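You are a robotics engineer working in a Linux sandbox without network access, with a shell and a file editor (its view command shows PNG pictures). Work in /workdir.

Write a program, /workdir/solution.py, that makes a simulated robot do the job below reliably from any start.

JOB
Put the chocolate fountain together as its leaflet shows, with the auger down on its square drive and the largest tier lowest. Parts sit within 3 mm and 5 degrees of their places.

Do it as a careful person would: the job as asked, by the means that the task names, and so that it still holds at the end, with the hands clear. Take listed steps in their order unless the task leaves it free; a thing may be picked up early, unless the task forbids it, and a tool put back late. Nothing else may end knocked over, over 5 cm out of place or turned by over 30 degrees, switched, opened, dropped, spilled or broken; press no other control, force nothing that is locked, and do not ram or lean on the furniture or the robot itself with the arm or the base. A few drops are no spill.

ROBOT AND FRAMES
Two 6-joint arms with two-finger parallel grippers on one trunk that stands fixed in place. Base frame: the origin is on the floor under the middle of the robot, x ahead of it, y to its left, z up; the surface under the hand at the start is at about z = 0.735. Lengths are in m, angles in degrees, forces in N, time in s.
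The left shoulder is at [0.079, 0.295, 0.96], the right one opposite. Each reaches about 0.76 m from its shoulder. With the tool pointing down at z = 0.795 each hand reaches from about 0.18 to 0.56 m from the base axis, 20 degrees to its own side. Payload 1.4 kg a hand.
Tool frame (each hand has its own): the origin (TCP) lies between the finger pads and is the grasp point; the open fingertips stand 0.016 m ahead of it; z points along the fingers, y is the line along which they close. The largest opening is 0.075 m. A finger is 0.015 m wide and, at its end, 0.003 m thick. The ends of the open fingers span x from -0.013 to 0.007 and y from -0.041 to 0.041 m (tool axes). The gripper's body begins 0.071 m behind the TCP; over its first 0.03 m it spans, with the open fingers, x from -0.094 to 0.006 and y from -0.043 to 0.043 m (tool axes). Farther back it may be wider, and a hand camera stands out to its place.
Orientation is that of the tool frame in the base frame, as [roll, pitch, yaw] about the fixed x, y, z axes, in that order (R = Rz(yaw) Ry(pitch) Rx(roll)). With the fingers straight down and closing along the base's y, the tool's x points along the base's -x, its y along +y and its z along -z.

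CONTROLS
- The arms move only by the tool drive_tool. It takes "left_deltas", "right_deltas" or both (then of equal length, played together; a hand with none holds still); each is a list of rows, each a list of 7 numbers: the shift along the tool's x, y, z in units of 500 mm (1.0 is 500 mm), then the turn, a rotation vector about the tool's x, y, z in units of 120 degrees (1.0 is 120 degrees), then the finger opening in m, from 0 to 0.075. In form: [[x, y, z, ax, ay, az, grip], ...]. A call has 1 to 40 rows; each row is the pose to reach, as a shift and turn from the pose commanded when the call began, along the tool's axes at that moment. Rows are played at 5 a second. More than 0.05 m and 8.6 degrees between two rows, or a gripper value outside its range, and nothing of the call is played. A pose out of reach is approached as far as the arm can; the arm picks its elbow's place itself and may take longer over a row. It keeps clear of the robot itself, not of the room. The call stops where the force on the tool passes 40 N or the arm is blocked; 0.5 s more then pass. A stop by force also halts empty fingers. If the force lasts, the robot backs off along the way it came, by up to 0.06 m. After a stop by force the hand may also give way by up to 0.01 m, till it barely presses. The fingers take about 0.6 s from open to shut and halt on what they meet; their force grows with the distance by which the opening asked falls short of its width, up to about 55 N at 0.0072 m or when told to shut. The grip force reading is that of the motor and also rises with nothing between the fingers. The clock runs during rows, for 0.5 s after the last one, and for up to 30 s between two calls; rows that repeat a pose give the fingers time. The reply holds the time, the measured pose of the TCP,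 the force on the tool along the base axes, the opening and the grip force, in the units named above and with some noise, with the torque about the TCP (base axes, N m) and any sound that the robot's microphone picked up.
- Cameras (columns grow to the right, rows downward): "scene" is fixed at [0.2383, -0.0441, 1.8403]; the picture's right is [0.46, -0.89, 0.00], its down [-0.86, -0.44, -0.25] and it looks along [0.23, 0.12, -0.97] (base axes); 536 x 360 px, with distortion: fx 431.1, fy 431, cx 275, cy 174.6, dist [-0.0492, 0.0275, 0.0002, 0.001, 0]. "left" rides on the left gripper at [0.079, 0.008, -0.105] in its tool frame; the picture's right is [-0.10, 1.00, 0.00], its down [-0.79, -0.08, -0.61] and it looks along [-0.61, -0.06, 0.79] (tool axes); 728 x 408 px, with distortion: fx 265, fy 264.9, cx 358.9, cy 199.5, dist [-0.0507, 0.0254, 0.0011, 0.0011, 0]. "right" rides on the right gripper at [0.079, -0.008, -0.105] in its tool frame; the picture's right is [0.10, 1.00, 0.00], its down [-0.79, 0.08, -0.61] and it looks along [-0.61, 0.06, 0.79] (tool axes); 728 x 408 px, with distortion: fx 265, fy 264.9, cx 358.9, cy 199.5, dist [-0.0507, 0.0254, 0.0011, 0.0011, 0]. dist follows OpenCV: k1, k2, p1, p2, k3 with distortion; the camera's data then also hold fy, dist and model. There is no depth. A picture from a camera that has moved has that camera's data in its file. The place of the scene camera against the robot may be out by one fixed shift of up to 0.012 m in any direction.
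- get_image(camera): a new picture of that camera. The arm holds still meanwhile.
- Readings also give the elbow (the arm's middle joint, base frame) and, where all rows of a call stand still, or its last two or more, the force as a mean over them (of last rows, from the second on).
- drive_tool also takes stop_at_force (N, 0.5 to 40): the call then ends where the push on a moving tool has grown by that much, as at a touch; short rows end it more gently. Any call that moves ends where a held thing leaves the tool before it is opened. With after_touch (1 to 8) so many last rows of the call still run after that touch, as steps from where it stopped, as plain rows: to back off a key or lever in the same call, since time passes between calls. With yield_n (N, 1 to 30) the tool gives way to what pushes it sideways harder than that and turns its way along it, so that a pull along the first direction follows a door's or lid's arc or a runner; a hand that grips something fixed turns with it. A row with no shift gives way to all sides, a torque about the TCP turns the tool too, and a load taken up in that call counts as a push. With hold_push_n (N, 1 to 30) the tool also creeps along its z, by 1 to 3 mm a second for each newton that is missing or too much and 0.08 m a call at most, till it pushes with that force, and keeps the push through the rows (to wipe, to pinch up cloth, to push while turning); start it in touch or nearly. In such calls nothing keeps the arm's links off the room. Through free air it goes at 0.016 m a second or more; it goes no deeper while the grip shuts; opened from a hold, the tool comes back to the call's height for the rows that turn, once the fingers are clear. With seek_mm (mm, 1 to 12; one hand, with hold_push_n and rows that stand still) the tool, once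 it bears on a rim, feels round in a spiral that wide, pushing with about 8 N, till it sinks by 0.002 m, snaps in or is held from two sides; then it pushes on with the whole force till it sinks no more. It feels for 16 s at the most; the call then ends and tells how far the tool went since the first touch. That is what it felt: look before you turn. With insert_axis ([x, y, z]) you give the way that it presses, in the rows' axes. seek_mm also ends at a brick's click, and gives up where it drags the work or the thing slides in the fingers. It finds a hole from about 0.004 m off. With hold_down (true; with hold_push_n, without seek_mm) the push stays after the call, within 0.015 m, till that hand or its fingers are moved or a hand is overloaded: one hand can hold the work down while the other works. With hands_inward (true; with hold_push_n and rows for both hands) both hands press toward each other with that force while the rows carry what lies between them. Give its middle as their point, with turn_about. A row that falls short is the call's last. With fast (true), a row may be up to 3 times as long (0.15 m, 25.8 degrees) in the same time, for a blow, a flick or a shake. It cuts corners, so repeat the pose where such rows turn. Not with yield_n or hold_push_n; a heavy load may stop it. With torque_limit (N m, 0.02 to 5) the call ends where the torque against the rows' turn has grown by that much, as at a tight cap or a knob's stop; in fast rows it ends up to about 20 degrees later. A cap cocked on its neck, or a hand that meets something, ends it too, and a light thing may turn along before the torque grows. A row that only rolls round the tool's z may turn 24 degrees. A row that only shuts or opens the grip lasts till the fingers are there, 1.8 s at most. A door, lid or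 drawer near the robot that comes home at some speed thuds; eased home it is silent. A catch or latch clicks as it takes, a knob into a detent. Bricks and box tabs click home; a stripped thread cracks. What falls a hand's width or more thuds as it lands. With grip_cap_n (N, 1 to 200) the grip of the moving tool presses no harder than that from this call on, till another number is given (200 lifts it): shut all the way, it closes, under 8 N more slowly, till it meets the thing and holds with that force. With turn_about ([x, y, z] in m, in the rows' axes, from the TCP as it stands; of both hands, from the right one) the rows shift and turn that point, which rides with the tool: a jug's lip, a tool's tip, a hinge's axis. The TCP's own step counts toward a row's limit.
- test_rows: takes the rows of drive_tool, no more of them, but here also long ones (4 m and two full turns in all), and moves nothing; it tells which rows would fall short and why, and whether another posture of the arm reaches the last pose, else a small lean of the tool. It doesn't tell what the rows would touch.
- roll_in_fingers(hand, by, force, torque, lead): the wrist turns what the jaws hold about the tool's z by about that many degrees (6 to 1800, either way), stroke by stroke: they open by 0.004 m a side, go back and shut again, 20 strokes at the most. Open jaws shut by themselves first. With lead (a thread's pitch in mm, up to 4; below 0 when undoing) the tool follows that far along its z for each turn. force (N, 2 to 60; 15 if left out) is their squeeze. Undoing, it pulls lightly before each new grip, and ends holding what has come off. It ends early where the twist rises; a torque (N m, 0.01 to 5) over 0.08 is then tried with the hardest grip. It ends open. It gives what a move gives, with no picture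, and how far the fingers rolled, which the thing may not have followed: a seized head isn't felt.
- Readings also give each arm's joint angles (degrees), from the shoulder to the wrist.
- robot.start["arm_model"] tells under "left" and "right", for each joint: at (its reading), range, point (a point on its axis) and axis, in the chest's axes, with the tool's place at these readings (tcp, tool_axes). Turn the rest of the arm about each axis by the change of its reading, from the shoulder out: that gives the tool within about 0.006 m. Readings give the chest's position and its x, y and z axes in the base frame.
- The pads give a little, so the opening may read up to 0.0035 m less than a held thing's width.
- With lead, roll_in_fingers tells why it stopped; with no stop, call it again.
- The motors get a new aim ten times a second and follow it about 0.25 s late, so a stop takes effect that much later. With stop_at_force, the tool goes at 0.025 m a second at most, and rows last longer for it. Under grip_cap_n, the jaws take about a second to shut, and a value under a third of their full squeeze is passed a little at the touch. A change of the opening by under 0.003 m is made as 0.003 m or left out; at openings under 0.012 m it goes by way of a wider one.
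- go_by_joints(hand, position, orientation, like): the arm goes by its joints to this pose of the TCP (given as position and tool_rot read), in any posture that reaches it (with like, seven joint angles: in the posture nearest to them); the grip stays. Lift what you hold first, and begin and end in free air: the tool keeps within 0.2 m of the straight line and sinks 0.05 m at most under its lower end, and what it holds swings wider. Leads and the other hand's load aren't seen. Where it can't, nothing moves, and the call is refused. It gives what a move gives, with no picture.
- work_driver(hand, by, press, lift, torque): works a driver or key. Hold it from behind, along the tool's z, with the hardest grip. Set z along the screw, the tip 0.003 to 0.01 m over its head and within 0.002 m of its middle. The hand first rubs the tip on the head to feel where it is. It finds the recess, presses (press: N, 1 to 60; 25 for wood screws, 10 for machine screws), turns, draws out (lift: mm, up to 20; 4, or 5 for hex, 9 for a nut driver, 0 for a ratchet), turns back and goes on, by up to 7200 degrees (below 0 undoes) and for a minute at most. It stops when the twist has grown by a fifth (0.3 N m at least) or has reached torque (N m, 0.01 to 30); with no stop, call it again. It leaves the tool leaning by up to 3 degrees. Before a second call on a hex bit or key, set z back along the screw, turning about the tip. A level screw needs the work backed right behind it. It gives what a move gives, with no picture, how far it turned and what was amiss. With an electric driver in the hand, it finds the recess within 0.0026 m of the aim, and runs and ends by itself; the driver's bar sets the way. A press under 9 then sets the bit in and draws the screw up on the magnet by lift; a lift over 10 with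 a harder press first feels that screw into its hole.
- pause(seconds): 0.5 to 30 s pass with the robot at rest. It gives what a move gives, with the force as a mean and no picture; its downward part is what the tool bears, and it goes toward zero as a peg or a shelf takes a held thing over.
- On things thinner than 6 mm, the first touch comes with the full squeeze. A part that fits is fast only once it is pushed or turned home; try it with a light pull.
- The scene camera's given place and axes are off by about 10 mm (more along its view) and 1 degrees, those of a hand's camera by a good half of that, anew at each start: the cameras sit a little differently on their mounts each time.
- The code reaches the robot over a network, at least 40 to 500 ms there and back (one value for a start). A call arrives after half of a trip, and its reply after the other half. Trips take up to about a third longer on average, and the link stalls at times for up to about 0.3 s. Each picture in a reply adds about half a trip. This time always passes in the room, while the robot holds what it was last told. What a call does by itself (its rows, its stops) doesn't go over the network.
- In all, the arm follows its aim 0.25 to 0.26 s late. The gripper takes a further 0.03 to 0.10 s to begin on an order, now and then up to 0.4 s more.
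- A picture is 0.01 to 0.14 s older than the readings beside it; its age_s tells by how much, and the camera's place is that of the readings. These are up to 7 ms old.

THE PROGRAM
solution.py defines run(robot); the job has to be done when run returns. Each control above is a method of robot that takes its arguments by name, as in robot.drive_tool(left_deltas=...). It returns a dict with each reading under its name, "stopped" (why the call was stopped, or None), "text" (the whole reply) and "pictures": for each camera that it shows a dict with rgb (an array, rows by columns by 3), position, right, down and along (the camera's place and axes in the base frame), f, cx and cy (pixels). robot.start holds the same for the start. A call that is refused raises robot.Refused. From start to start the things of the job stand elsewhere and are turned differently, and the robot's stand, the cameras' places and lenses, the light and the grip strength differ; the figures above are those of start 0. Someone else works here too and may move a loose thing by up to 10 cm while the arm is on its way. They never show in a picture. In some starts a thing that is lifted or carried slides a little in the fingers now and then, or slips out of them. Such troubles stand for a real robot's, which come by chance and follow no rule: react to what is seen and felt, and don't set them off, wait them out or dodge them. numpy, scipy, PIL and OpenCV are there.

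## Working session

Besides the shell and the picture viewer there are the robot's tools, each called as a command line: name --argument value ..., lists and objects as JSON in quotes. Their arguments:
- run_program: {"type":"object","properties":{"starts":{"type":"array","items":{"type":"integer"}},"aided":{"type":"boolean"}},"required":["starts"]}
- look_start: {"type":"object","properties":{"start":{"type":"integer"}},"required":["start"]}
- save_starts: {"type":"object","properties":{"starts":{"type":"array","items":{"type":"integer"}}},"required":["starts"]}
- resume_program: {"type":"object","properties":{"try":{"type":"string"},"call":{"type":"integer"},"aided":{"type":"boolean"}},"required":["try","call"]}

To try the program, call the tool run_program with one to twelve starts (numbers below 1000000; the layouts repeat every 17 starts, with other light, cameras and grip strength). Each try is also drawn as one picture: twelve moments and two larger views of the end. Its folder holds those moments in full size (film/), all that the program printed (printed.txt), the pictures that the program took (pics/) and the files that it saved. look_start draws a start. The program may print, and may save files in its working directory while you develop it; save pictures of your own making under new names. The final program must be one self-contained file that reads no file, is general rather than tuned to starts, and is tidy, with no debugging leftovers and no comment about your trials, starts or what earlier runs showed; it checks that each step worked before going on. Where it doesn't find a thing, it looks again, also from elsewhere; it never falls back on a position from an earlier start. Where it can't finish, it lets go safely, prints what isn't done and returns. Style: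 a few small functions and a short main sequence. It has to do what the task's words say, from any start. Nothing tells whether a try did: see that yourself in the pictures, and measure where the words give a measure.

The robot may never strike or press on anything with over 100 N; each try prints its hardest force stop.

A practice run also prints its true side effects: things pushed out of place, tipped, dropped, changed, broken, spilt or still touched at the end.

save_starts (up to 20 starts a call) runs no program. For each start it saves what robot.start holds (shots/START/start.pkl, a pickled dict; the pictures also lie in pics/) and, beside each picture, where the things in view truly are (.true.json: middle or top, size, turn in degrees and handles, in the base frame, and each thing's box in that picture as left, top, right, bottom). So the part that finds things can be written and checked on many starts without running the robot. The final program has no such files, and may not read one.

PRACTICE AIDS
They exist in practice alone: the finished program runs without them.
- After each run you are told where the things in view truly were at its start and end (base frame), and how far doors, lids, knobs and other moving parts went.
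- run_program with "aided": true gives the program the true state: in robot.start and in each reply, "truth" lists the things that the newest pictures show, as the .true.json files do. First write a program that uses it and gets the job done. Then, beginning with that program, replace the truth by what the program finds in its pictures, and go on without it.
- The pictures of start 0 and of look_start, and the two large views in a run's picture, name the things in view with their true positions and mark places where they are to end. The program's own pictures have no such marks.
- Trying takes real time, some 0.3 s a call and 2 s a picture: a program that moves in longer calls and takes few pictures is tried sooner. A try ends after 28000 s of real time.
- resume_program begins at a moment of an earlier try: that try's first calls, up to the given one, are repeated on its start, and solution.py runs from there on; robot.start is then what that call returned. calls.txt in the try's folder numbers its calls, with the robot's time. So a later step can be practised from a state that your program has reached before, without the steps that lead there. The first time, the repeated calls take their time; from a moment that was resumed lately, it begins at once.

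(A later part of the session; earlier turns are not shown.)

run_program --starts '[3,5,8,10,11,13,16,0,4]' --aided true

```text
start 3: the program ran to its end; ended at 45 s after 22 calls; force stops 0; side effects: none; picture: runs/008_start3/film.png
truly, at the start (base frame, m): fountain base middle [0.385, 0.025, 0.787], turned -90.0 degrees; tower tube middle [0.428, 0.211, 0.777], turned -169.0 degrees; basin middle [0.435, 0.369, 0.763], turned 135.0 degrees; tower tube middle [0.261, 0.471, 0.755], turned -12.0 degrees; auger middle [0.415, 0.15, 0.833], turned -90.0 degrees; medium tier middle [0.275, -0.145, 0.763], turned -90.0 degrees; large tier middle [0.435, -0.274, 0.763], turned 89.0 degrees; tower tube middle [0.347, 0.144, 0.777], turned 56.0 degrees; crown middle [0.255, 0.032, 0.759], turned -128.0 degrees; small tier middle [0.253, -0.295, 0.763], turned -54.0 degrees; fountain board middle [0.325, 0.025, 0.753], turned -90.0 degrees; fountain leaflet middle [0.641, -0.033, 0.868], turned -83.0 degrees
truly, at the end (base frame, m): fountain base middle [0.385, 0.025, 0.787], turned -90.0 degrees; tower tube middle [0.428, 0.211, 0.777], turned -169.0 degrees; basin middle [0.435, 0.369, 0.763], turned 135.0 degrees; tower tube middle [0.261, 0.471, 0.755], turned -12.0 degrees; auger middle [0.415, 0.15, 0.833], turned -90.0 degrees; medium tier middle [0.275, -0.145, 0.763], turned -90.0 degrees; large tier middle [0.435, -0.274, 0.763], turned 89.0 degrees; tower tube middle [0.347, 0.144, 0.777], turned 56.0 degrees; crown middle [0.255, 0.032, 0.759], turned -128.0 degrees; small tier middle [0.253, -0.295, 0.763], turned -54.0 degrees

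start 5: the program ran to its end; ended at 40 s after 22 calls; force stops 0; side effects: none; picture: runs/008_start5/film.png
truly, at the start (base frame, m): fountain base middle [0.435, -0.125, 0.787], turned -90.0 degrees; tower tube middle [0.308, 0.016, 0.777], turned 119.0 degrees; basin middle [0.446, 0.183, 0.763], turned -7.0 degrees; tower tube middle [0.261, -0.093, 0.777], turned -40.0 degrees; auger middle [0.465, 0.0, 0.833], turned -90.0 degrees; medium tier middle [0.325, -0.295, 0.763], turned -90.0 degrees; large tier middle [0.528, -0.467, 0.76], turned 77.0 degrees; tower tube middle [0.238, 0.046, 0.777], turned 92.0 degrees; crown middle [0.28, -0.179, 0.759], turned 55.0 degrees; small tier middle [0.31, -0.425, 0.763], turned -90.0 degrees; fountain board middle [0.375, -0.125, 0.753], turned -90.0 degrees; fountain leaflet middle [0.679, -0.087, 0.868], turned -87.0 degrees
truly, at the end (base frame, m): fountain base middle [0.435, -0.125, 0.787], turned -90.0 degrees; tower tube middle [0.308, 0.016, 0.777], turned 119.0 degrees; basin middle [0.446, 0.183, 0.763], turned -7.0 degrees; tower tube middle [0.261, -0.093, 0.777], turned -40.0 degrees; auger middle [0.465, 0.0, 0.833], turned -90.0 degrees; medium tier middle [0.325, -0.295, 0.763], turned -90.0 degrees; large tier middle [0.528, -0.467, 0.76], turned 77.0 degrees; tower tube middle [0.238, 0.046, 0.777], turned 92.0 degrees; crown middle [0.28, -0.179, 0.759], turned 55.0 degrees; small tier middle [0.31, -0.425, 0.763], turned -90.0 degrees; fountain board middle [0.375, -0.125, 0.753], turned -90.0 degrees

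start 8: the program ran to its end; ended at 36 s after 22 calls; force stops 0; side effects: none; picture: runs/008_start8/film.png
truly, at the start (base frame, m): fountain base middle [0.535, 0.025, 0.787], turned -90.0 degrees; tower tube middle [0.367, 0.263, 0.777], turned -46.0 degrees; basin middle [0.533, 0.352, 0.763], turned -88.0 degrees; tower tube middle [0.457, 0.184, 0.777], turned -72.0 degrees; auger middle [0.565, 0.15, 0.833], turned -90.0 degrees; medium tier middle [0.393, -0.093, 0.763], turned -88.0 degrees; large tier middle [0.618, -0.305, 0.763], turned -169.0 degrees; tower tube middle [0.373, 0.348, 0.777], turned 178.0 degrees; crown middle [0.518, -0.108, 0.759], turned -166.0 degrees; small tier middle [0.434, -0.303, 0.763], turned -14.0 degrees; fountain board middle [0.475, 0.025, 0.753], turned -90.0 degrees
truly, at the end (base frame, m): fountain base middle [0.535, 0.025, 0.787], turned -90.0 degrees; tower tube middle [0.367, 0.263, 0.777], turned -46.0 degrees; basin middle [0.533, 0.352, 0.763], turned -88.0 degrees; tower tube middle [0.457, 0.184, 0.777], turned -72.0 degrees; auger middle [0.565, 0.15, 0.833], turned -90.0 degrees; medium tier middle [0.393, -0.093, 0.763], turned -88.0 degrees; large tier middle [0.618, -0.305, 0.763], turned -169.0 degrees; tower tube middle [0.373, 0.348, 0.777], turned 178.0 degrees; crown middle [0.518, -0.108, 0.759], turned -166.0 degrees; small tier middle [0.434, -0.303, 0.763], turned -14.0 degrees

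start 10: the program ran to its end; ended at 35 s after 22 calls; force stops 0; side effects: none; picture: runs/008_start10/film.png
truly, at the start (base frame, m): fountain base middle [0.483, -0.025, 0.787], turned -89.0 degrees; tower tube middle [0.272, 0.401, 0.756], turned -172.0 degrees; basin middle [0.435, 0.295, 0.763], turned 74.0 degrees; tower tube middle [0.338, 0.081, 0.777], turned -89.0 degrees; auger middle [0.512, 0.1, 0.833], turned -89.0 degrees; medium tier middle [0.375, -0.196, 0.763], turned -89.0 degrees; large tier middle [0.502, -0.362, 0.763], turned 128.0 degrees; tower tube middle [0.438, 0.101, 0.777], turned -149.0 degrees; crown middle [0.296, -0.002, 0.759], turned -74.0 degrees; small tier middle [0.536, -0.17, 0.763], turned 141.0 degrees; fountain board middle [0.423, -0.026, 0.753], turned -89.0 degrees
truly, at the end (base frame, m): fountain base middle [0.483, -0.025, 0.787], turned -89.0 degrees; tower tube middle [0.272, 0.401, 0.756], turned -172.0 degrees; basin middle [0.435, 0.295, 0.763], turned 74.0 degrees; tower tube middle [0.338, 0.081, 0.777], turned -89.0 degrees; auger middle [0.512, 0.1, 0.833], turned -89.0 degrees; medium tier middle [0.375, -0.196, 0.763], turned -89.0 degrees; large tier middle [0.502, -0.362, 0.763], turned 128.0 degrees; tower tube middle [0.438, 0.101, 0.777], turned -149.0 degrees; crown middle [0.296, -0.002, 0.759], turned -74.0 degrees; small tier middle [0.536, -0.17, 0.763], turned 141.0 degrees

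start 11: the program ran to its end; ended at 34 s after 22 calls; force stops 0; side effects: none; picture: runs/008_start11/film.png
truly, at the start (base frame, m): fountain base middle [0.435, 0.025, 0.787], turned -90.0 degrees; tower tube middle [0.365, 0.244, 0.777], turned -118.0 degrees; basin middle [0.415, 0.415, 0.761], turned -5.0 degrees; tower tube middle [0.281, 0.098, 0.777], turned 112.0 degrees; auger middle [0.465, 0.15, 0.833], turned -90.0 degrees; medium tier middle [0.476, -0.279, 0.763], turned 103.0 degrees; large tier middle [0.328, -0.333, 0.763], turned 169.0 degrees; tower tube middle [0.289, 0.279, 0.777], turned 84.0 degrees; crown middle [0.411, -0.119, 0.759], turned 14.0 degrees; small tier middle [0.265, -0.033, 0.763], turned -164.0 degrees; fountain board middle [0.375, 0.025, 0.753], turned -90.0 degrees; fountain leaflet middle [0.673, 0.019, 0.868], turned -92.0 degrees
truly, at the end (base frame, m): fountain base middle [0.435, 0.025, 0.787], turned -90.0 degrees; tower tube middle [0.365, 0.244, 0.777], turned -118.0 degrees; basin middle [0.415, 0.415, 0.761], turned -5.0 degrees; tower tube middle [0.281, 0.098, 0.777], turned 112.0 degrees; auger middle [0.465, 0.15, 0.833], turned -90.0 degrees; medium tier middle [0.476, -0.279, 0.763], turned 103.0 degrees; large tier middle [0.328, -0.333, 0.763], turned 169.0 degrees; tower tube middle [0.289, 0.279, 0.777], turned 84.0 degrees; crown middle [0.411, -0.119, 0.759], turned 14.0 degrees; small tier middle [0.265, -0.033, 0.763], turned -164.0 degrees

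start 13: the program ran to its end; ended at 43 s after 22 calls; force stops 0; side effects: none; picture: runs/008_start13/film.png
truly, at the start (base frame, m): fountain base middle [0.431, -0.008, 0.787], turned -90.0 degrees; tower tube middle [0.241, 0.019, 0.777], turned -55.0 degrees; basin middle [0.441, 0.349, 0.763], turned 9.0 degrees; tower tube middle [0.411, 0.139, 0.777], turned 75.0 degrees; auger middle [0.462, 0.116, 0.833], turned -90.0 degrees; medium tier middle [0.283, -0.217, 0.763], turned 64.0 degrees; large tier middle [0.461, -0.363, 0.763], turned -81.0 degrees; tower tube middle [0.271, 0.109, 0.777], turned 151.0 degrees; crown middle [0.293, -0.065, 0.759], turned 161.0 degrees; small tier middle [0.253, -0.397, 0.761], turned -8.0 degrees; fountain board middle [0.371, -0.008, 0.753], turned -90.0 degrees; fountain leaflet middle [0.663, 0.001, 0.868], turned -87.0 degrees
truly, at the end (base frame, m): fountain base middle [0.431, -0.008, 0.787], turned -90.0 degrees; tower tube middle [0.241, 0.019, 0.777], turned -55.0 degrees; basin middle [0.441, 0.349, 0.763], turned 9.0 degrees; tower tube middle [0.411, 0.139, 0.777], turned 75.0 degrees; auger middle [0.462, 0.116, 0.833], turned -90.0 degrees; medium tier middle [0.283, -0.217, 0.763], turned 64.0 degrees; large tier middle [0.461, -0.363, 0.763], turned -81.0 degrees; tower tube middle [0.271, 0.109, 0.777], turned 151.0 degrees; crown middle [0.293, -0.065, 0.759], turned 161.0 degrees; small tier middle [0.253, -0.397, 0.761], turned -8.0 degrees

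start 16: the program ran to its end; ended at 37 s after 22 calls; force stops 0; side effects: none; picture: runs/008_start16/film.png
truly, at the start (base frame, m): fountain base middle [0.491, -0.133, 0.787], turned -178.0 degrees; tower tube middle [0.205, 0.318, 0.756], turned 176.0 degrees; basin middle [0.527, 0.224, 0.763], turned -38.0 degrees; tower tube middle [0.355, -0.191, 0.777], turned 18.0 degrees; auger middle [0.515, 0.0, 0.833], turned -90.0 degrees; medium tier middle [0.347, -0.324, 0.763], turned -155.0 degrees; large tier middle [0.517, -0.382, 0.763], turned 102.0 degrees; tower tube middle [0.468, 0.023, 0.777], turned 174.0 degrees; crown middle [0.52, -0.265, 0.759], turned -90.0 degrees; small tier middle [0.365, -0.52, 0.76], turned 120.0 degrees; fountain board middle [0.425, -0.125, 0.753], turned -90.0 degrees; fountain leaflet middle [0.726, -0.146, 0.868], turned -87.0 degrees
truly, at the end (base frame, m): fountain base middle [0.491, -0.133, 0.787], turned -178.0 degrees; tower tube middle [0.205, 0.318, 0.756], turned 176.0 degrees; basin middle [0.527, 0.224, 0.763], turned -38.0 degrees; tower tube middle [0.355, -0.191, 0.777], turned 18.0 degrees; auger middle [0.515, 0.0, 0.833], turned -90.0 degrees; medium tier middle [0.347, -0.324, 0.763], turned -155.0 degrees; large tier middle [0.517, -0.382, 0.763], turned 102.0 degrees; tower tube middle [0.468, 0.023, 0.777], turned 174.0 degrees; crown middle [0.52, -0.265, 0.759], turned -90.0 degrees; small tier middle [0.365, -0.52, 0.76], turned 120.0 degrees; fountain board middle [0.425, -0.125, 0.753], turned -90.0 degrees

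start 0: the program ran to its end; ended at 43 s after 22 calls; force stops 0; side effects: none; picture: runs/008_start0/film.png
truly, at the start (base frame, m): fountain base middle [0.53, 0.081, 0.787], turned -91.0 degrees; tower tube middle [0.489, 0.283, 0.777], turned -163.0 degrees; basin middle [0.571, 0.432, 0.763], turned 11.0 degrees; tower tube middle [0.564, 0.289, 0.777], turned 94.0 degrees; auger middle [0.562, 0.205, 0.833], turned -91.0 degrees; medium tier middle [0.363, 0.029, 0.763], turned 93.0 degrees; large tier middle [0.563, -0.281, 0.763], turned 157.0 degrees; tower tube middle [0.416, 0.204, 0.777], turned -156.0 degrees; crown middle [0.399, -0.199, 0.759], turned -15.0 degrees; small tier middle [0.374, -0.295, 0.763], turned 19.0 degrees; fountain board middle [0.47, 0.082, 0.753], turned -91.0 degrees
truly, at the end (base frame, m): fountain base middle [0.53, 0.081, 0.787], turned -91.0 degrees; tower tube middle [0.489, 0.283, 0.777], turned -163.0 degrees; basin middle [0.571, 0.432, 0.763], turned 11.0 degrees; tower tube middle [0.564, 0.289, 0.777], turned 94.0 degrees; auger middle [0.562, 0.205, 0.833], turned -91.0 degrees; medium tier middle [0.363, 0.029, 0.763], turned 93.0 degrees; large tier middle [0.563, -0.281, 0.763], turned 157.0 degrees; tower tube middle [0.416, 0.204, 0.777], turned -156.0 degrees; crown middle [0.399, -0.199, 0.759], turned -15.0 degrees; small tier middle [0.374, -0.295, 0.763], turned 19.0 degrees; fountain board middle [0.47, 0.082, 0.753], turned -91.0 degrees

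start 4: the program ran to its end; ended at 35 s after 22 calls; force stops 0; side effects: none; picture: runs/008_start4/film.png
truly, at the start (base frame, m): fountain base middle [0.358, 0.018, 0.787], turned 176.0 degrees; tower tube middle [0.234, 0.336, 0.777], turned -16.0 degrees; basin middle [0.372, 0.354, 0.763], turned -79.0 degrees; tower tube middle [0.413, 0.193, 0.777], turned -22.0 degrees; auger middle [0.409, 0.131, 0.833], turned -90.0 degrees; medium tier middle [0.267, -0.163, 0.763], turned -90.0 degrees; large tier middle [0.396, -0.269, 0.763], turned -90.0 degrees; tower tube middle [0.192, 0.199, 0.777], turned -157.0 degrees; crown middle [0.393, -0.145, 0.759], turned 95.0 degrees; small tier middle [0.254, -0.354, 0.763], turned -157.0 degrees; fountain board middle [0.318, 0.006, 0.753], turned -90.0 degrees; fountain leaflet middle [0.642, -0.083, 0.868], turned -103.0 degrees
truly, at the end (base frame, m): fountain base middle [0.358, 0.018, 0.787], turned 176.0 degrees; tower tube middle [0.234, 0.336, 0.777], turned -16.0 degrees; basin middle [0.372, 0.354, 0.763], turned -79.0 degrees; tower tube middle [0.413, 0.193, 0.777], turned -22.0 degrees; auger middle [0.409, 0.131, 0.833], turned -90.0 degrees; medium tier middle [0.267, -0.163, 0.763], turned -90.0 degrees; large tier middle [0.396, -0.269, 0.763], turned -90.0 degrees; tower tube middle [0.192, 0.199, 0.777], turned -157.0 degrees; crown middle [0.393, -0.145, 0.759], turned 95.0 degrees; small tier middle [0.254, -0.354, 0.763], turned -157.0 degrees
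```

```bash
cd /workdir; ls; ls dev runs; wc -l dev/*.py; cat dev/base.py dev/kin.py
```

```text
dev
pics
runs
shots
solution.py
start0
tmp
dev:
ba.py
ba2.py
ba3.py
base.py
e1.py
e2.py
e3.py
e4.py
e5.py
kin.py
shapes.py
show.py
vis.py

runs:
002_start2
003_start9
004_start2
005_start2
006_start2
007_start2
008_start0
008_start10
008_start11
008_start13
008_start16
008_start3
008_start4
008_start5
008_start8
   54 dev/ba.py
   36 dev/ba2.py
   47 dev/ba3.py
   59 dev/base.py
   21 dev/e1.py
   27 dev/e2.py
   33 dev/e3.py
   25 dev/e4.py
    8 dev/e5.py
   10 dev/kin.py
   10 dev/shapes.py
   12 dev/show.py
   81 dev/vis.py
  423 total
import numpy as np, cv2, pickle
from scipy.spatial.transform import Rotation as Rot
np.set_printoptions(precision=4,suppress=True,linewidth=200)
UP=np.array([0,0,1.])
def R_of(e): return Rot.from_euler('xyz',e,degrees=True).as_matrix()
DOWN=np.diag([-1.,1,-1])
def rz(a): return Rot.from_euler('z',a,degrees=True).as_matrix()
def ry(a): return Rot.from_euler('y',a,degrees=True).as_matrix()
def rx(a): return Rot.from_euler('x',a,degrees=True).as_matrix()
def tool(head,tilt): return rz(head)@ry(-tilt)@DOWN
def unit(v): return v/np.linalg.norm(v,axis=-1,keepdims=True)
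LIM=np.array([[-148,173],[-88,118],[2,175],[-88,88],[2,178],[-118,118]])
def ik(side,p,R):
    s=1 if side=='left' else -1
    w=np.array(p)-0.0442*R[:,0]-0.1661*R[:,2]-[0.06,0.3*s,0.96]
    az=np.arctan2(w[1],w[0]);e=np.array([np.cos(az),np.sin(az),0]);n=np.cross(UP,e)
    z=R[:,2];pitch=np.arctan2(z@e,z[2])%(2*np.pi);out=np.arcsin(np.clip(z@n,-1,1))
    r=w@e-0.02-0.074*np.sin(pitch);h=w[2]-0.074*np.cos(pitch)
    a,b=0.264,0.2522
    c=(r*r+h*h-a*a-b*b)/(2*a*b)
    if abs(c)>1: return None
    el=np.arccos(c);q2=np.arctan2(r,h)-np.arctan2(b*np.sin(el),a+b*np.cos(el))
    q3=el+np.radians(13.76)
    x0=np.cos(pitch)*e-np.sin(pitch)*UP
    q6=np.arctan2(np.cross(x0,R[:,0])@z,x0@R[:,0])
    return np.degrees([-s*az,q2,q3,pitch-q2-q3,np.pi/2+s*out,-s*q6])
def ok(side,p,R,m=3):
    q=ik(side,p,R)
    return q is not None and np.all(q>LIM[:,0]+m) and np.all(q<LIM[:,1]-m) and q[2]>28
LOG=[]
class Arm:
    def __init__(s,robot,side):
        s.r=robot;s.side=side;s.o=robot.start
        s.p=np.array(robot.start[side+'_position']);s.R=R_of(robot.start[side+'_tool_rot']);s.g=0.075 if robot.start[side+'_finger_gap']>0.07 else 0
    def rows(s,p,R,step=0.03):
        d=s.R.T@(np.array(p)-s.p);w=Rot.from_matrix(s.R.T@R).as_rotvec(degrees=True)
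        n=int(max(np.linalg.norm(d)/step,np.linalg.norm(w)/7))+1
        return [list(d*(i/n)/0.5)+list(w*(i/n)/120)+[s.g] for i in range(1,n+1)]
    def go(s,p=None,R=None,g=None,step=0.03,**k):
        if p is None:p=s.p
        if R is None:R=s.R
        if g is not None:s.g=g
        if not ok(s.side,p,R,1):
            print('unreachable',s.side,p,ik(s.side,p,R));return None
        rows=s.rows(p,R,step);rows+=[rows[-1]]*2
        o=s.o=s.r.drive_tool(**{s.side+'_deltas':rows},**k)
        s.p=np.array(p,float);s.R=R
        print('go',s.side,s.p,'err',np.round((o[s.side+'_position']-s.p)*1000,1),np.round(Rot.from_matrix(R_of(o[s.side+'_tool_rot'])@R.T).as_rotvec(degrees=True),1),o['stopped'],o[s.side+'_joint angles'],o.get(s.side+'_mean force',o[s.side+'_wrist_force']),o[s.side+'_finger_gap'],o[s.side+'_finger_force'])
        if o['stopped']:
            s.p=np.array(o[s.side+'_position']);s.R=R_of(o[s.side+'_tool_rot'])
        return o
    def cam(s,c,head,tilt,**k):
        R=tool(head,tilt)
        return s.go(np.array(c)-R@[0.079,0.008 if s.side=='left' else -0.008,-0.105],R,**k)
    def snap(s,tag=''):
        o=s.r.get_image(camera=s.side)
        LOG.append(dict(tag=tag,side=s.side,pic=o['pictures'][s.side],truth=o.get('truth'),read={k:v for k,v in s.o.items() if k not in('pictures','truth')}))
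        pickle.dump(LOG,open('log.pkl','wb'))
        return LOG[-1]
import numpy as np,cv2
def turn(w): return cv2.Rodrigues(np.asarray(w,float))[0]
def fk(side,q):
    """returns tcp,R,points,axes"""
    s=1 if side=='left' else -1;q=np.radians(q)
    chain=[([0.06,0.3*s,0.96],[0,0,-s],0),([0.02,0,0],[0,1,0],0),([0,0,0.264],[0,1,0],0),([-0.06,0,0.245],[0,1,0],0),([0,0,0.074],[-s,0,0],np.pi/2),([0,0,0.1661],[0,0,-s],0)]
    p=np.zeros(3);R=np.eye(3);P=[];A=[]
    for (o,a,z),t in zip(chain,q):
        p=p+R@o;P.append(p);A.append(R@a);R=R@turn(np.array(a)*(t-z))
    return p+R@[0.0442,0,0],R,np.array(P),np.array(A)
```

```bash
cd /workdir; cat dev/vis.py dev/shapes.py dev/ba.py dev/show.py dev/e5.py
```

```text
import numpy as np, cv2, pickle
from scipy.spatial.transform import Rotation as Rot
UP=np.array([0,0,1.])
def unit(v): return v/np.linalg.norm(v,axis=-1,keepdims=True)
def turn(w): return cv2.Rodrigues(np.asarray(w,float))[0]
class View:
    def __init__(s,pic):
        s.rgb=pic['rgb'];s.p=np.array(pic['position'],float)
        u,_,v=np.linalg.svd(np.column_stack([pic['right'],pic['down'],pic['along']]));s.R=u@v
        s.p0=s.p.copy();s.R0=s.R.copy()
        s.f=np.array([pic['f'],pic.get('fy',pic['f'])]);s.c=np.array([pic['cx'],pic['cy']]);s.dist=np.array(pic.get('dist',np.zeros(5)),float)
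        s.im=cv2.GaussianBlur(np.sqrt(s.rgb.astype(np.float32)+8)*16,(0,0),0.7)
        s.mask=np.zeros(s.rgb.shape[:2],bool)
    def proj_c(s,q):
        z=np.maximum(q[...,2],1e-3);x=q[...,0]/z;y=q[...,1]/z;r=np.minimum(x*x+y*y,3.5);k1,k2,p1,p2,k3=s.dist
        g=1+r*(k1+r*(k2+r*k3))
        return np.stack([x*g+2*p1*x*y+p2*(r+2*x*x),y*g+p1*(r+2*y*y)+2*p2*x*y],-1)*s.f+s.c
    def proj(s,P): return s.proj_c((P-s.p)@s.R)
    def ray(s,uv):
        K=np.array([[s.f[0],0,s.c[0]],[0,s.f[1],s.c[1]],[0,0,1]])
        n=cv2.undistortPointsIter(np.array(uv,float).reshape(-1,1,2),K,s.dist,None,None,(3,30,1e-6)).reshape(-1,2)
        return unit(np.c_[n,np.ones(len(n))])@s.R.T
    def sample(s,uv,im=None):
        uv=uv.astype(np.float32)
        return cv2.remap(s.im if im is None else im,uv[...,0],uv[...,1],cv2.INTER_LINEAR,borderMode=cv2.BORDER_REPLICATE)
    def free(s,uv):
        h,w=s.mask.shape;i=np.round(uv).astype(int)
        ins=(i[...,0]>2)&(i[...,0]<w-3)&(i[...,1]>2)&(i[...,1]<h-3)
        return ins&~s.mask[np.clip(i[...,1],0,h-1),np.clip(i[...,0],0,w-1)]
def frame(axis):
    a=np.cross(UP,axis);n=np.linalg.norm(a)
    return turn(a/max(n,1e-9)*np.arctan2(n,axis[2]))
def hidden(prof,eye,P,eps=0.0015):
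    """profile Nx2, eye and P in local axes: is the line of sight cut by the solid"""
    D=eye-P;D=D/np.linalg.norm(D,axis=1)[:,None]
    a,b=prof[:-1],prof[1:];dz=b[:,1]-a[:,1];dz=np.where(abs(dz)<1e-5,1e-5,dz);k=(b[:,0]-a[:,0])/dz
    r0=a[:,0]+k*(P[:,2:3]-a[:,1]);r1=k*D[:,2:3]
    A=(D[:,:2]**2).sum(1)[:,None]-r1*r1;B=(D[:,:2]*P[:,:2]).sum(1)[:,None]-r0*r1;C=(P[:,:2]**2).sum(1)[:,None]-r0*r0
    disc=B*B-A*C;sq=np.sqrt(np.maximum(disc,0));out=np.zeros(len(P),bool);A=np.where(abs(A)<1e-12,1e-12,A)
    for sg in(-1,1):
        t=(-B+sg*sq)/A;u=(P[:,2:3]+t*D[:,2:3]-a[:,1])/dz
        out|=((disc>0)&(t>eps)&(u>=0)&(u<=1)).any(1)
    return out
def edges(prof,sharp,eye,step):
    """returns (u index along profile, angle, is circle)"""
    a,b=prof[:-1],prof[1:];d=b-a;L=np.linalg.norm(d,axis=1);n=np.c_[d[:,1],-d[:,0]]/L[:,None]
    rho=np.hypot(*eye[:2]);az=np.arctan2(eye[1],eye[0]);out=[]
    def facing(i,t): return n[i,0]*(rho*np.cos(t-az)-a[i,0])+n[i,1]*(eye[2]-a[i,1])>0
    for i in range(len(a)):
        if a[i,0]>1e-4:
            t=np.linspace(0,2*np.pi,max(8,int(2*np.pi*a[i,0]/step)),endpoint=False)
            f0,f1=facing(i-1,t),facing(i,t)
            t=t[(f0|f1) if sharp[i] else (f0!=f1)]
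            out.append(np.c_[np.full(len(t),i),t,np.ones(len(t))])
        if abs(n[i,0])>1e-3:
            c=(a[i,0]-n[i,1]*(eye[2]-a[i,1])/n[i,0])/rho;m=int(L[i]/step+.3)
            if abs(c)<1 and m:
                for sg in(-1,1): out.append(np.c_[i+(np.arange(m)+.5)/m,np.full(m,az+sg*np.arccos(c)),np.zeros(m)])
    return np.vstack(out)
def edge_pts(prof,E):
    i=E[:,0].astype(int);u=(E[:,0]-i)[:,None];d=prof[i+1]-prof[i];q=prof[i]+u*d;c,s=np.cos(E[:,1]),np.sin(E[:,1])
    P=np.c_[q[:,0]*c,q[:,0]*s,q[:,1]]
    T=np.where(E[:,2:3]>0,np.c_[-s,c,0*c],unit(np.c_[d[:,0]*c,d[:,0]*s,d[:,1]]))
    return P,T
def normals(v,P,T):
    uv=v.proj(P);t=unit(v.proj(P+1e-4*T)-uv+1e-12)
    return uv,np.c_[-t[:,1],t[:,0]]
def search(v,uv,n,reach):
    s=np.arange(-reach-1.5,reach+1.6,0.5);t=np.c_[n[:,1],-n[:,0]]
    L=sum(v.sample(uv[:,None]+s[None,:,None]*n[:,None]+k*t[:,None]) for k in(-1.2,0,1.2))/3
    g=np.linalg.norm(L[:,2:]-L[:,:-2],axis=2);s=s[1:-1]
    pk=(g[:,1:-1]>=g[:,:-2])&(g[:,1:-1]>g[:,2:])
    sc=np.where(pk,np.minimum(g[:,1:-1],40)*np.exp(-0.5*(s[1:-1]/(0.6*reach))**2),0)
    j=sc.argmax(1)+1;r=np.arange(len(j));a,b,c=g[r,j-1],g[r,j],g[r,j+1]
    off=s[j]+0.25*(a-c)/np.minimum(a-2*b+c,-1e-6)
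    return np.clip(off,-reach-1,reach+1),np.where(sc.max(1)>0,np.clip((b-3)/10,0,1),0)
def orient_maps(v,blur=1.5):
    gx=cv2.Sobel(v.im,cv2.CV_32F,1,0)/8;gy=cv2.Sobel(v.im,cv2.CV_32F,0,1)/8
    xx,yy,xy=(gx*gx).sum(2),(gy*gy).sum(2),(gx*gy).sum(2)
    m=np.dstack([xx-yy,2*xy])/(xx+yy+100)[...,None];m[v.mask]=0
    return cv2.GaussianBlur(m,(0,0),blur)
import numpy as np
def tier(R): return [(R-2,0,0),(R,1,1),(R-(R-22)*.12,8,0),(R-(R-22)*.3,13,0),(R-(R-22)*.6,17,0),(22,19,1),(22,32,1),(17.6,32,1),(17.6,18,1),(R*.7,10,0)]
RAW={'fountain base':[(0,0,0),(70,0,0),(72,3,0),(68,46,0),(64,50,0),(12,50,1),(12,59,0),(9,62,0),(0,62,0)],
'tower tube':[(17.5,0,1),(21,0,1),(21,38,1),(17,38,1),(17,58.5,0),(15.5,60,0),(14.5,60,1),(14.5,10,1),(17.5,10,0)],
'large tier':tier(62.5),'medium tier':tier(50.5),'small tier':tier(38.5),
'crown':[(17.5,0,1),(21,0,1),(21,12,0),(28.5,23,1),(27,24,1),(17,13,1),(14,13,1),(14,10,1),(17.5,10,0)],
'basin':[(13,0,1),(60,0,0),(85,22,1),(81,22,1),(55,3,0),(17,3,1),(17,21,1),(15,21,0),(15,30,0),(14,32,0),(13,32,1)],
}
PROF={k:np.array(v+v[:1],float)[:,:2]/1000 for k,v in RAW.items()}
SHARP={k:np.array(v)[:,2]>0 for k,v in RAW.items()}
import sys;sys.path.insert(0,'dev')
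from vis import *;from shapes import *;from show import sheet
np.set_printoptions(precision=2,suppress=True,linewidth=200)
POLY={'right':[(270,0),(240,45),(190,120),(205,155),(303,250),(316,240),(316,100),(378,100),(380,128),(445,132),(434,255),(448,260),(550,180),(584,125),(530,35),(490,0)],
'left':[(195,0),(145,85),(200,165),(296,247),(307,240),(290,108),(375,100),(375,68),(432,65),(432,225),(446,233),(555,130),(572,90),(515,35),(505,0)]}
def mkview(e):
    v=View(e['pic']);m=np.zeros(v.mask.shape,np.uint8);cv2.fillPoly(m,[np.array(POLY[e['side']])],1);v.mask=m[::-1,::-1]>0;v.e=e;return v
def scene_edges(v,objs,px=3):
    out=[]
    for k,(nm,pos) in enumerate(objs):
        if (pos-v.p)@v.R[:,2]<0.04: continue
        E=edges(PROF[nm],SHARP[nm],v.p-pos,px*np.linalg.norm(v.p-pos)/265);P,T=edge_pts(PROF[nm],E);P=P+pos
        uv,n=normals(v,P,T);m=v.free(uv)
        for n2,p2 in objs:
            if m.any(): m[m]&=~hidden(PROF[n2],v.p-p2,P[m]-p2)
        if m.sum()>10: out.append((k,E[m],P[m],uv[m],n[m]))
    return out
def jac(v,P,n):
    uv=v.proj(P);return np.stack([((v.proj(P+1e-5*e)-uv)*n).sum(1)/1e-5 for e in np.eye(3)],1)
def coarse(v,objs):
    M=orient_maps(v,2.5);S=scene_edges(v,objs,6);P=np.vstack([s[2] for s in S]);n=np.vstack([s[4] for s in S]);o=np.c_[n[:,0]**2-n[:,1]**2,2*n[:,0]*n[:,1]]
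    rng=np.random.default_rng(0);sd=np.array([.02]*3+[.005]*3);X=rng.normal(size=(3000,6))*sd
    for it in range(8):
        Rs=Rot.from_rotvec(X[:,:3]).as_matrix()@v.R
        sc=(v.sample(v.proj_c((P[None]-(v.p+X[:,3:])[:,None])@Rs),M)*o).sum((1,2))/len(P)
        b=X[np.argsort(-sc)[:30]];X=np.vstack([b,np.repeat(b,30,0)+rng.normal(size=(900,6))*sd*0.35*0.75**it])
    v.R=turn(b[0,:3])@v.R;v.p=v.p+b[0,3:];return sc.max()
def refine(v,objs,reaches=(8,6,4,3,2,2)):
    for reach in reaches:
        S=scene_edges(v,objs);P,uv,n=[np.vstack([s[i] for s in S]) for i in(2,3,4)]
        off,w=search(v,uv,n,reach);G=jac(v,P,n);J=-np.c_[np.cross(P-v.p,G),G];x=np.zeros(6)
        for _ in range(5):
            ww=w/(1+((off-J@x)/(reach*.3))**2);x=np.linalg.solve(J.T@(J*ww[:,None])+np.eye(6)*1e2,J.T@(ww*off))
        v.R=turn(x[:3])@v.R;v.p=v.p+x[3:]
    return np.mean(w*(abs(off)<1))
def overlay(v,objs,k=2):
    im=cv2.resize(v.rgb,None,fx=k,fy=k,interpolation=cv2.INTER_CUBIC)
    for s in scene_edges(v,objs):
        for u in s[3]: cv2.circle(im,tuple(np.round(((u+.5)*k-.5)*16).astype(int)),14,(0,255,0),-1,cv2.LINE_AA,4)
    return np.ascontiguousarray(im[::-1,::-1])
def objs_of(L):
    T={}
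    for e in L:
        for t in e['truth']:
            if t['name'] in PROF and t['tilt']==0: T[t['name'],tuple(t['centre'])]=(t['name'],np.r_[t['centre'][:2],0.747])
    return list(T.values())
if __name__=='__main__':
    L=pickle.load(open('runs/004_start2/log.pkl','rb'));objs=objs_of(L);V=[]
    for i in range(7,25):
        v=mkview(L[i]);a=coarse(v,objs);b=refine(v,objs);V.append(v)
        tcp=np.array(L[i]['read'][L[i]['side']+'_position']);dR=v.R@v.R0.T
        print(i,L[i]['side'],'%.2f %.2f'%(a,b),Rot.from_matrix(dR).as_rotvec(degrees=True),(v.p-v.p0)*1000,'tcp',(v.p+dR@(tcp-v.p0)-tcp)*1000)
    pickle.dump((V,objs),open('tmp/V.pkl','wb'))
    sheet([overlay(V[i-7],objs,1.4) for i in(8,11,13,15,19,21)],2)
import sys,pickle,cv2,numpy as np
def sheet(ims,cols,out='tmp/a.png'):
    h=max(i.shape[0] for i in ims);w=max(i.shape[1] for i in ims)
    ims=[np.pad(i,((0,h-i.shape[0]),(0,w-i.shape[1]),(0,0))) for i in ims]
    while len(ims)%cols: ims.append(ims[0]*0)
    cv2.imwrite(out,np.vstack([np.hstack(ims[i:i+cols]) for i in range(0,len(ims),cols)])[:,:,::-1])
def flip(im,txt=''):
    im=np.ascontiguousarray(im[::-1,::-1]);cv2.putText(im,str(txt),(5,20),0,0.7,(0,255,0),2);return im
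if __name__=='__main__':
    L=pickle.load(open(sys.argv[1]+'/log.pkl','rb'))
    idx=eval(sys.argv[2]);print(len(L))
    sheet([flip(L[i]['pic']['rgb'],f"{i} {L[i]['tag']}") for i in idx if i<len(L)],int(sys.argv[3]),sys.argv[4] if len(sys.argv)>4 else 'tmp/a.png')
import builtins
def run(robot):
    L=Arm(robot,'left');R=Arm(robot,'right');pr=print;builtins.print=lambda *a:pr(*a) if a[0]!='go' else None
    L.go([0.3,0.3,1.0],tool(0,0));R.go([0.3,-0.3,1.0],tool(0,0))
    for A,s in((L,1),(R,-1)):
        for x,y,z,h,t in((0.27,0.22,1.02,0,0),(0.40,0.12,0.99,-50,20),(0.44,0.30,0.98,0,20),(0.36,0.25,1.0,60,0),(0.33,0.42,1.0,-75,0)):
            A.go([x,s*y,z],tool(s*h,t));A.snap('survey')
    builtins.print=pr
```

```bash
cd /workdir; export OMP_NUM_THREADS=1; python3 dev/show.py runs/008_start0 "range(10)" 2 tmp/a.png
```

```text
10
```

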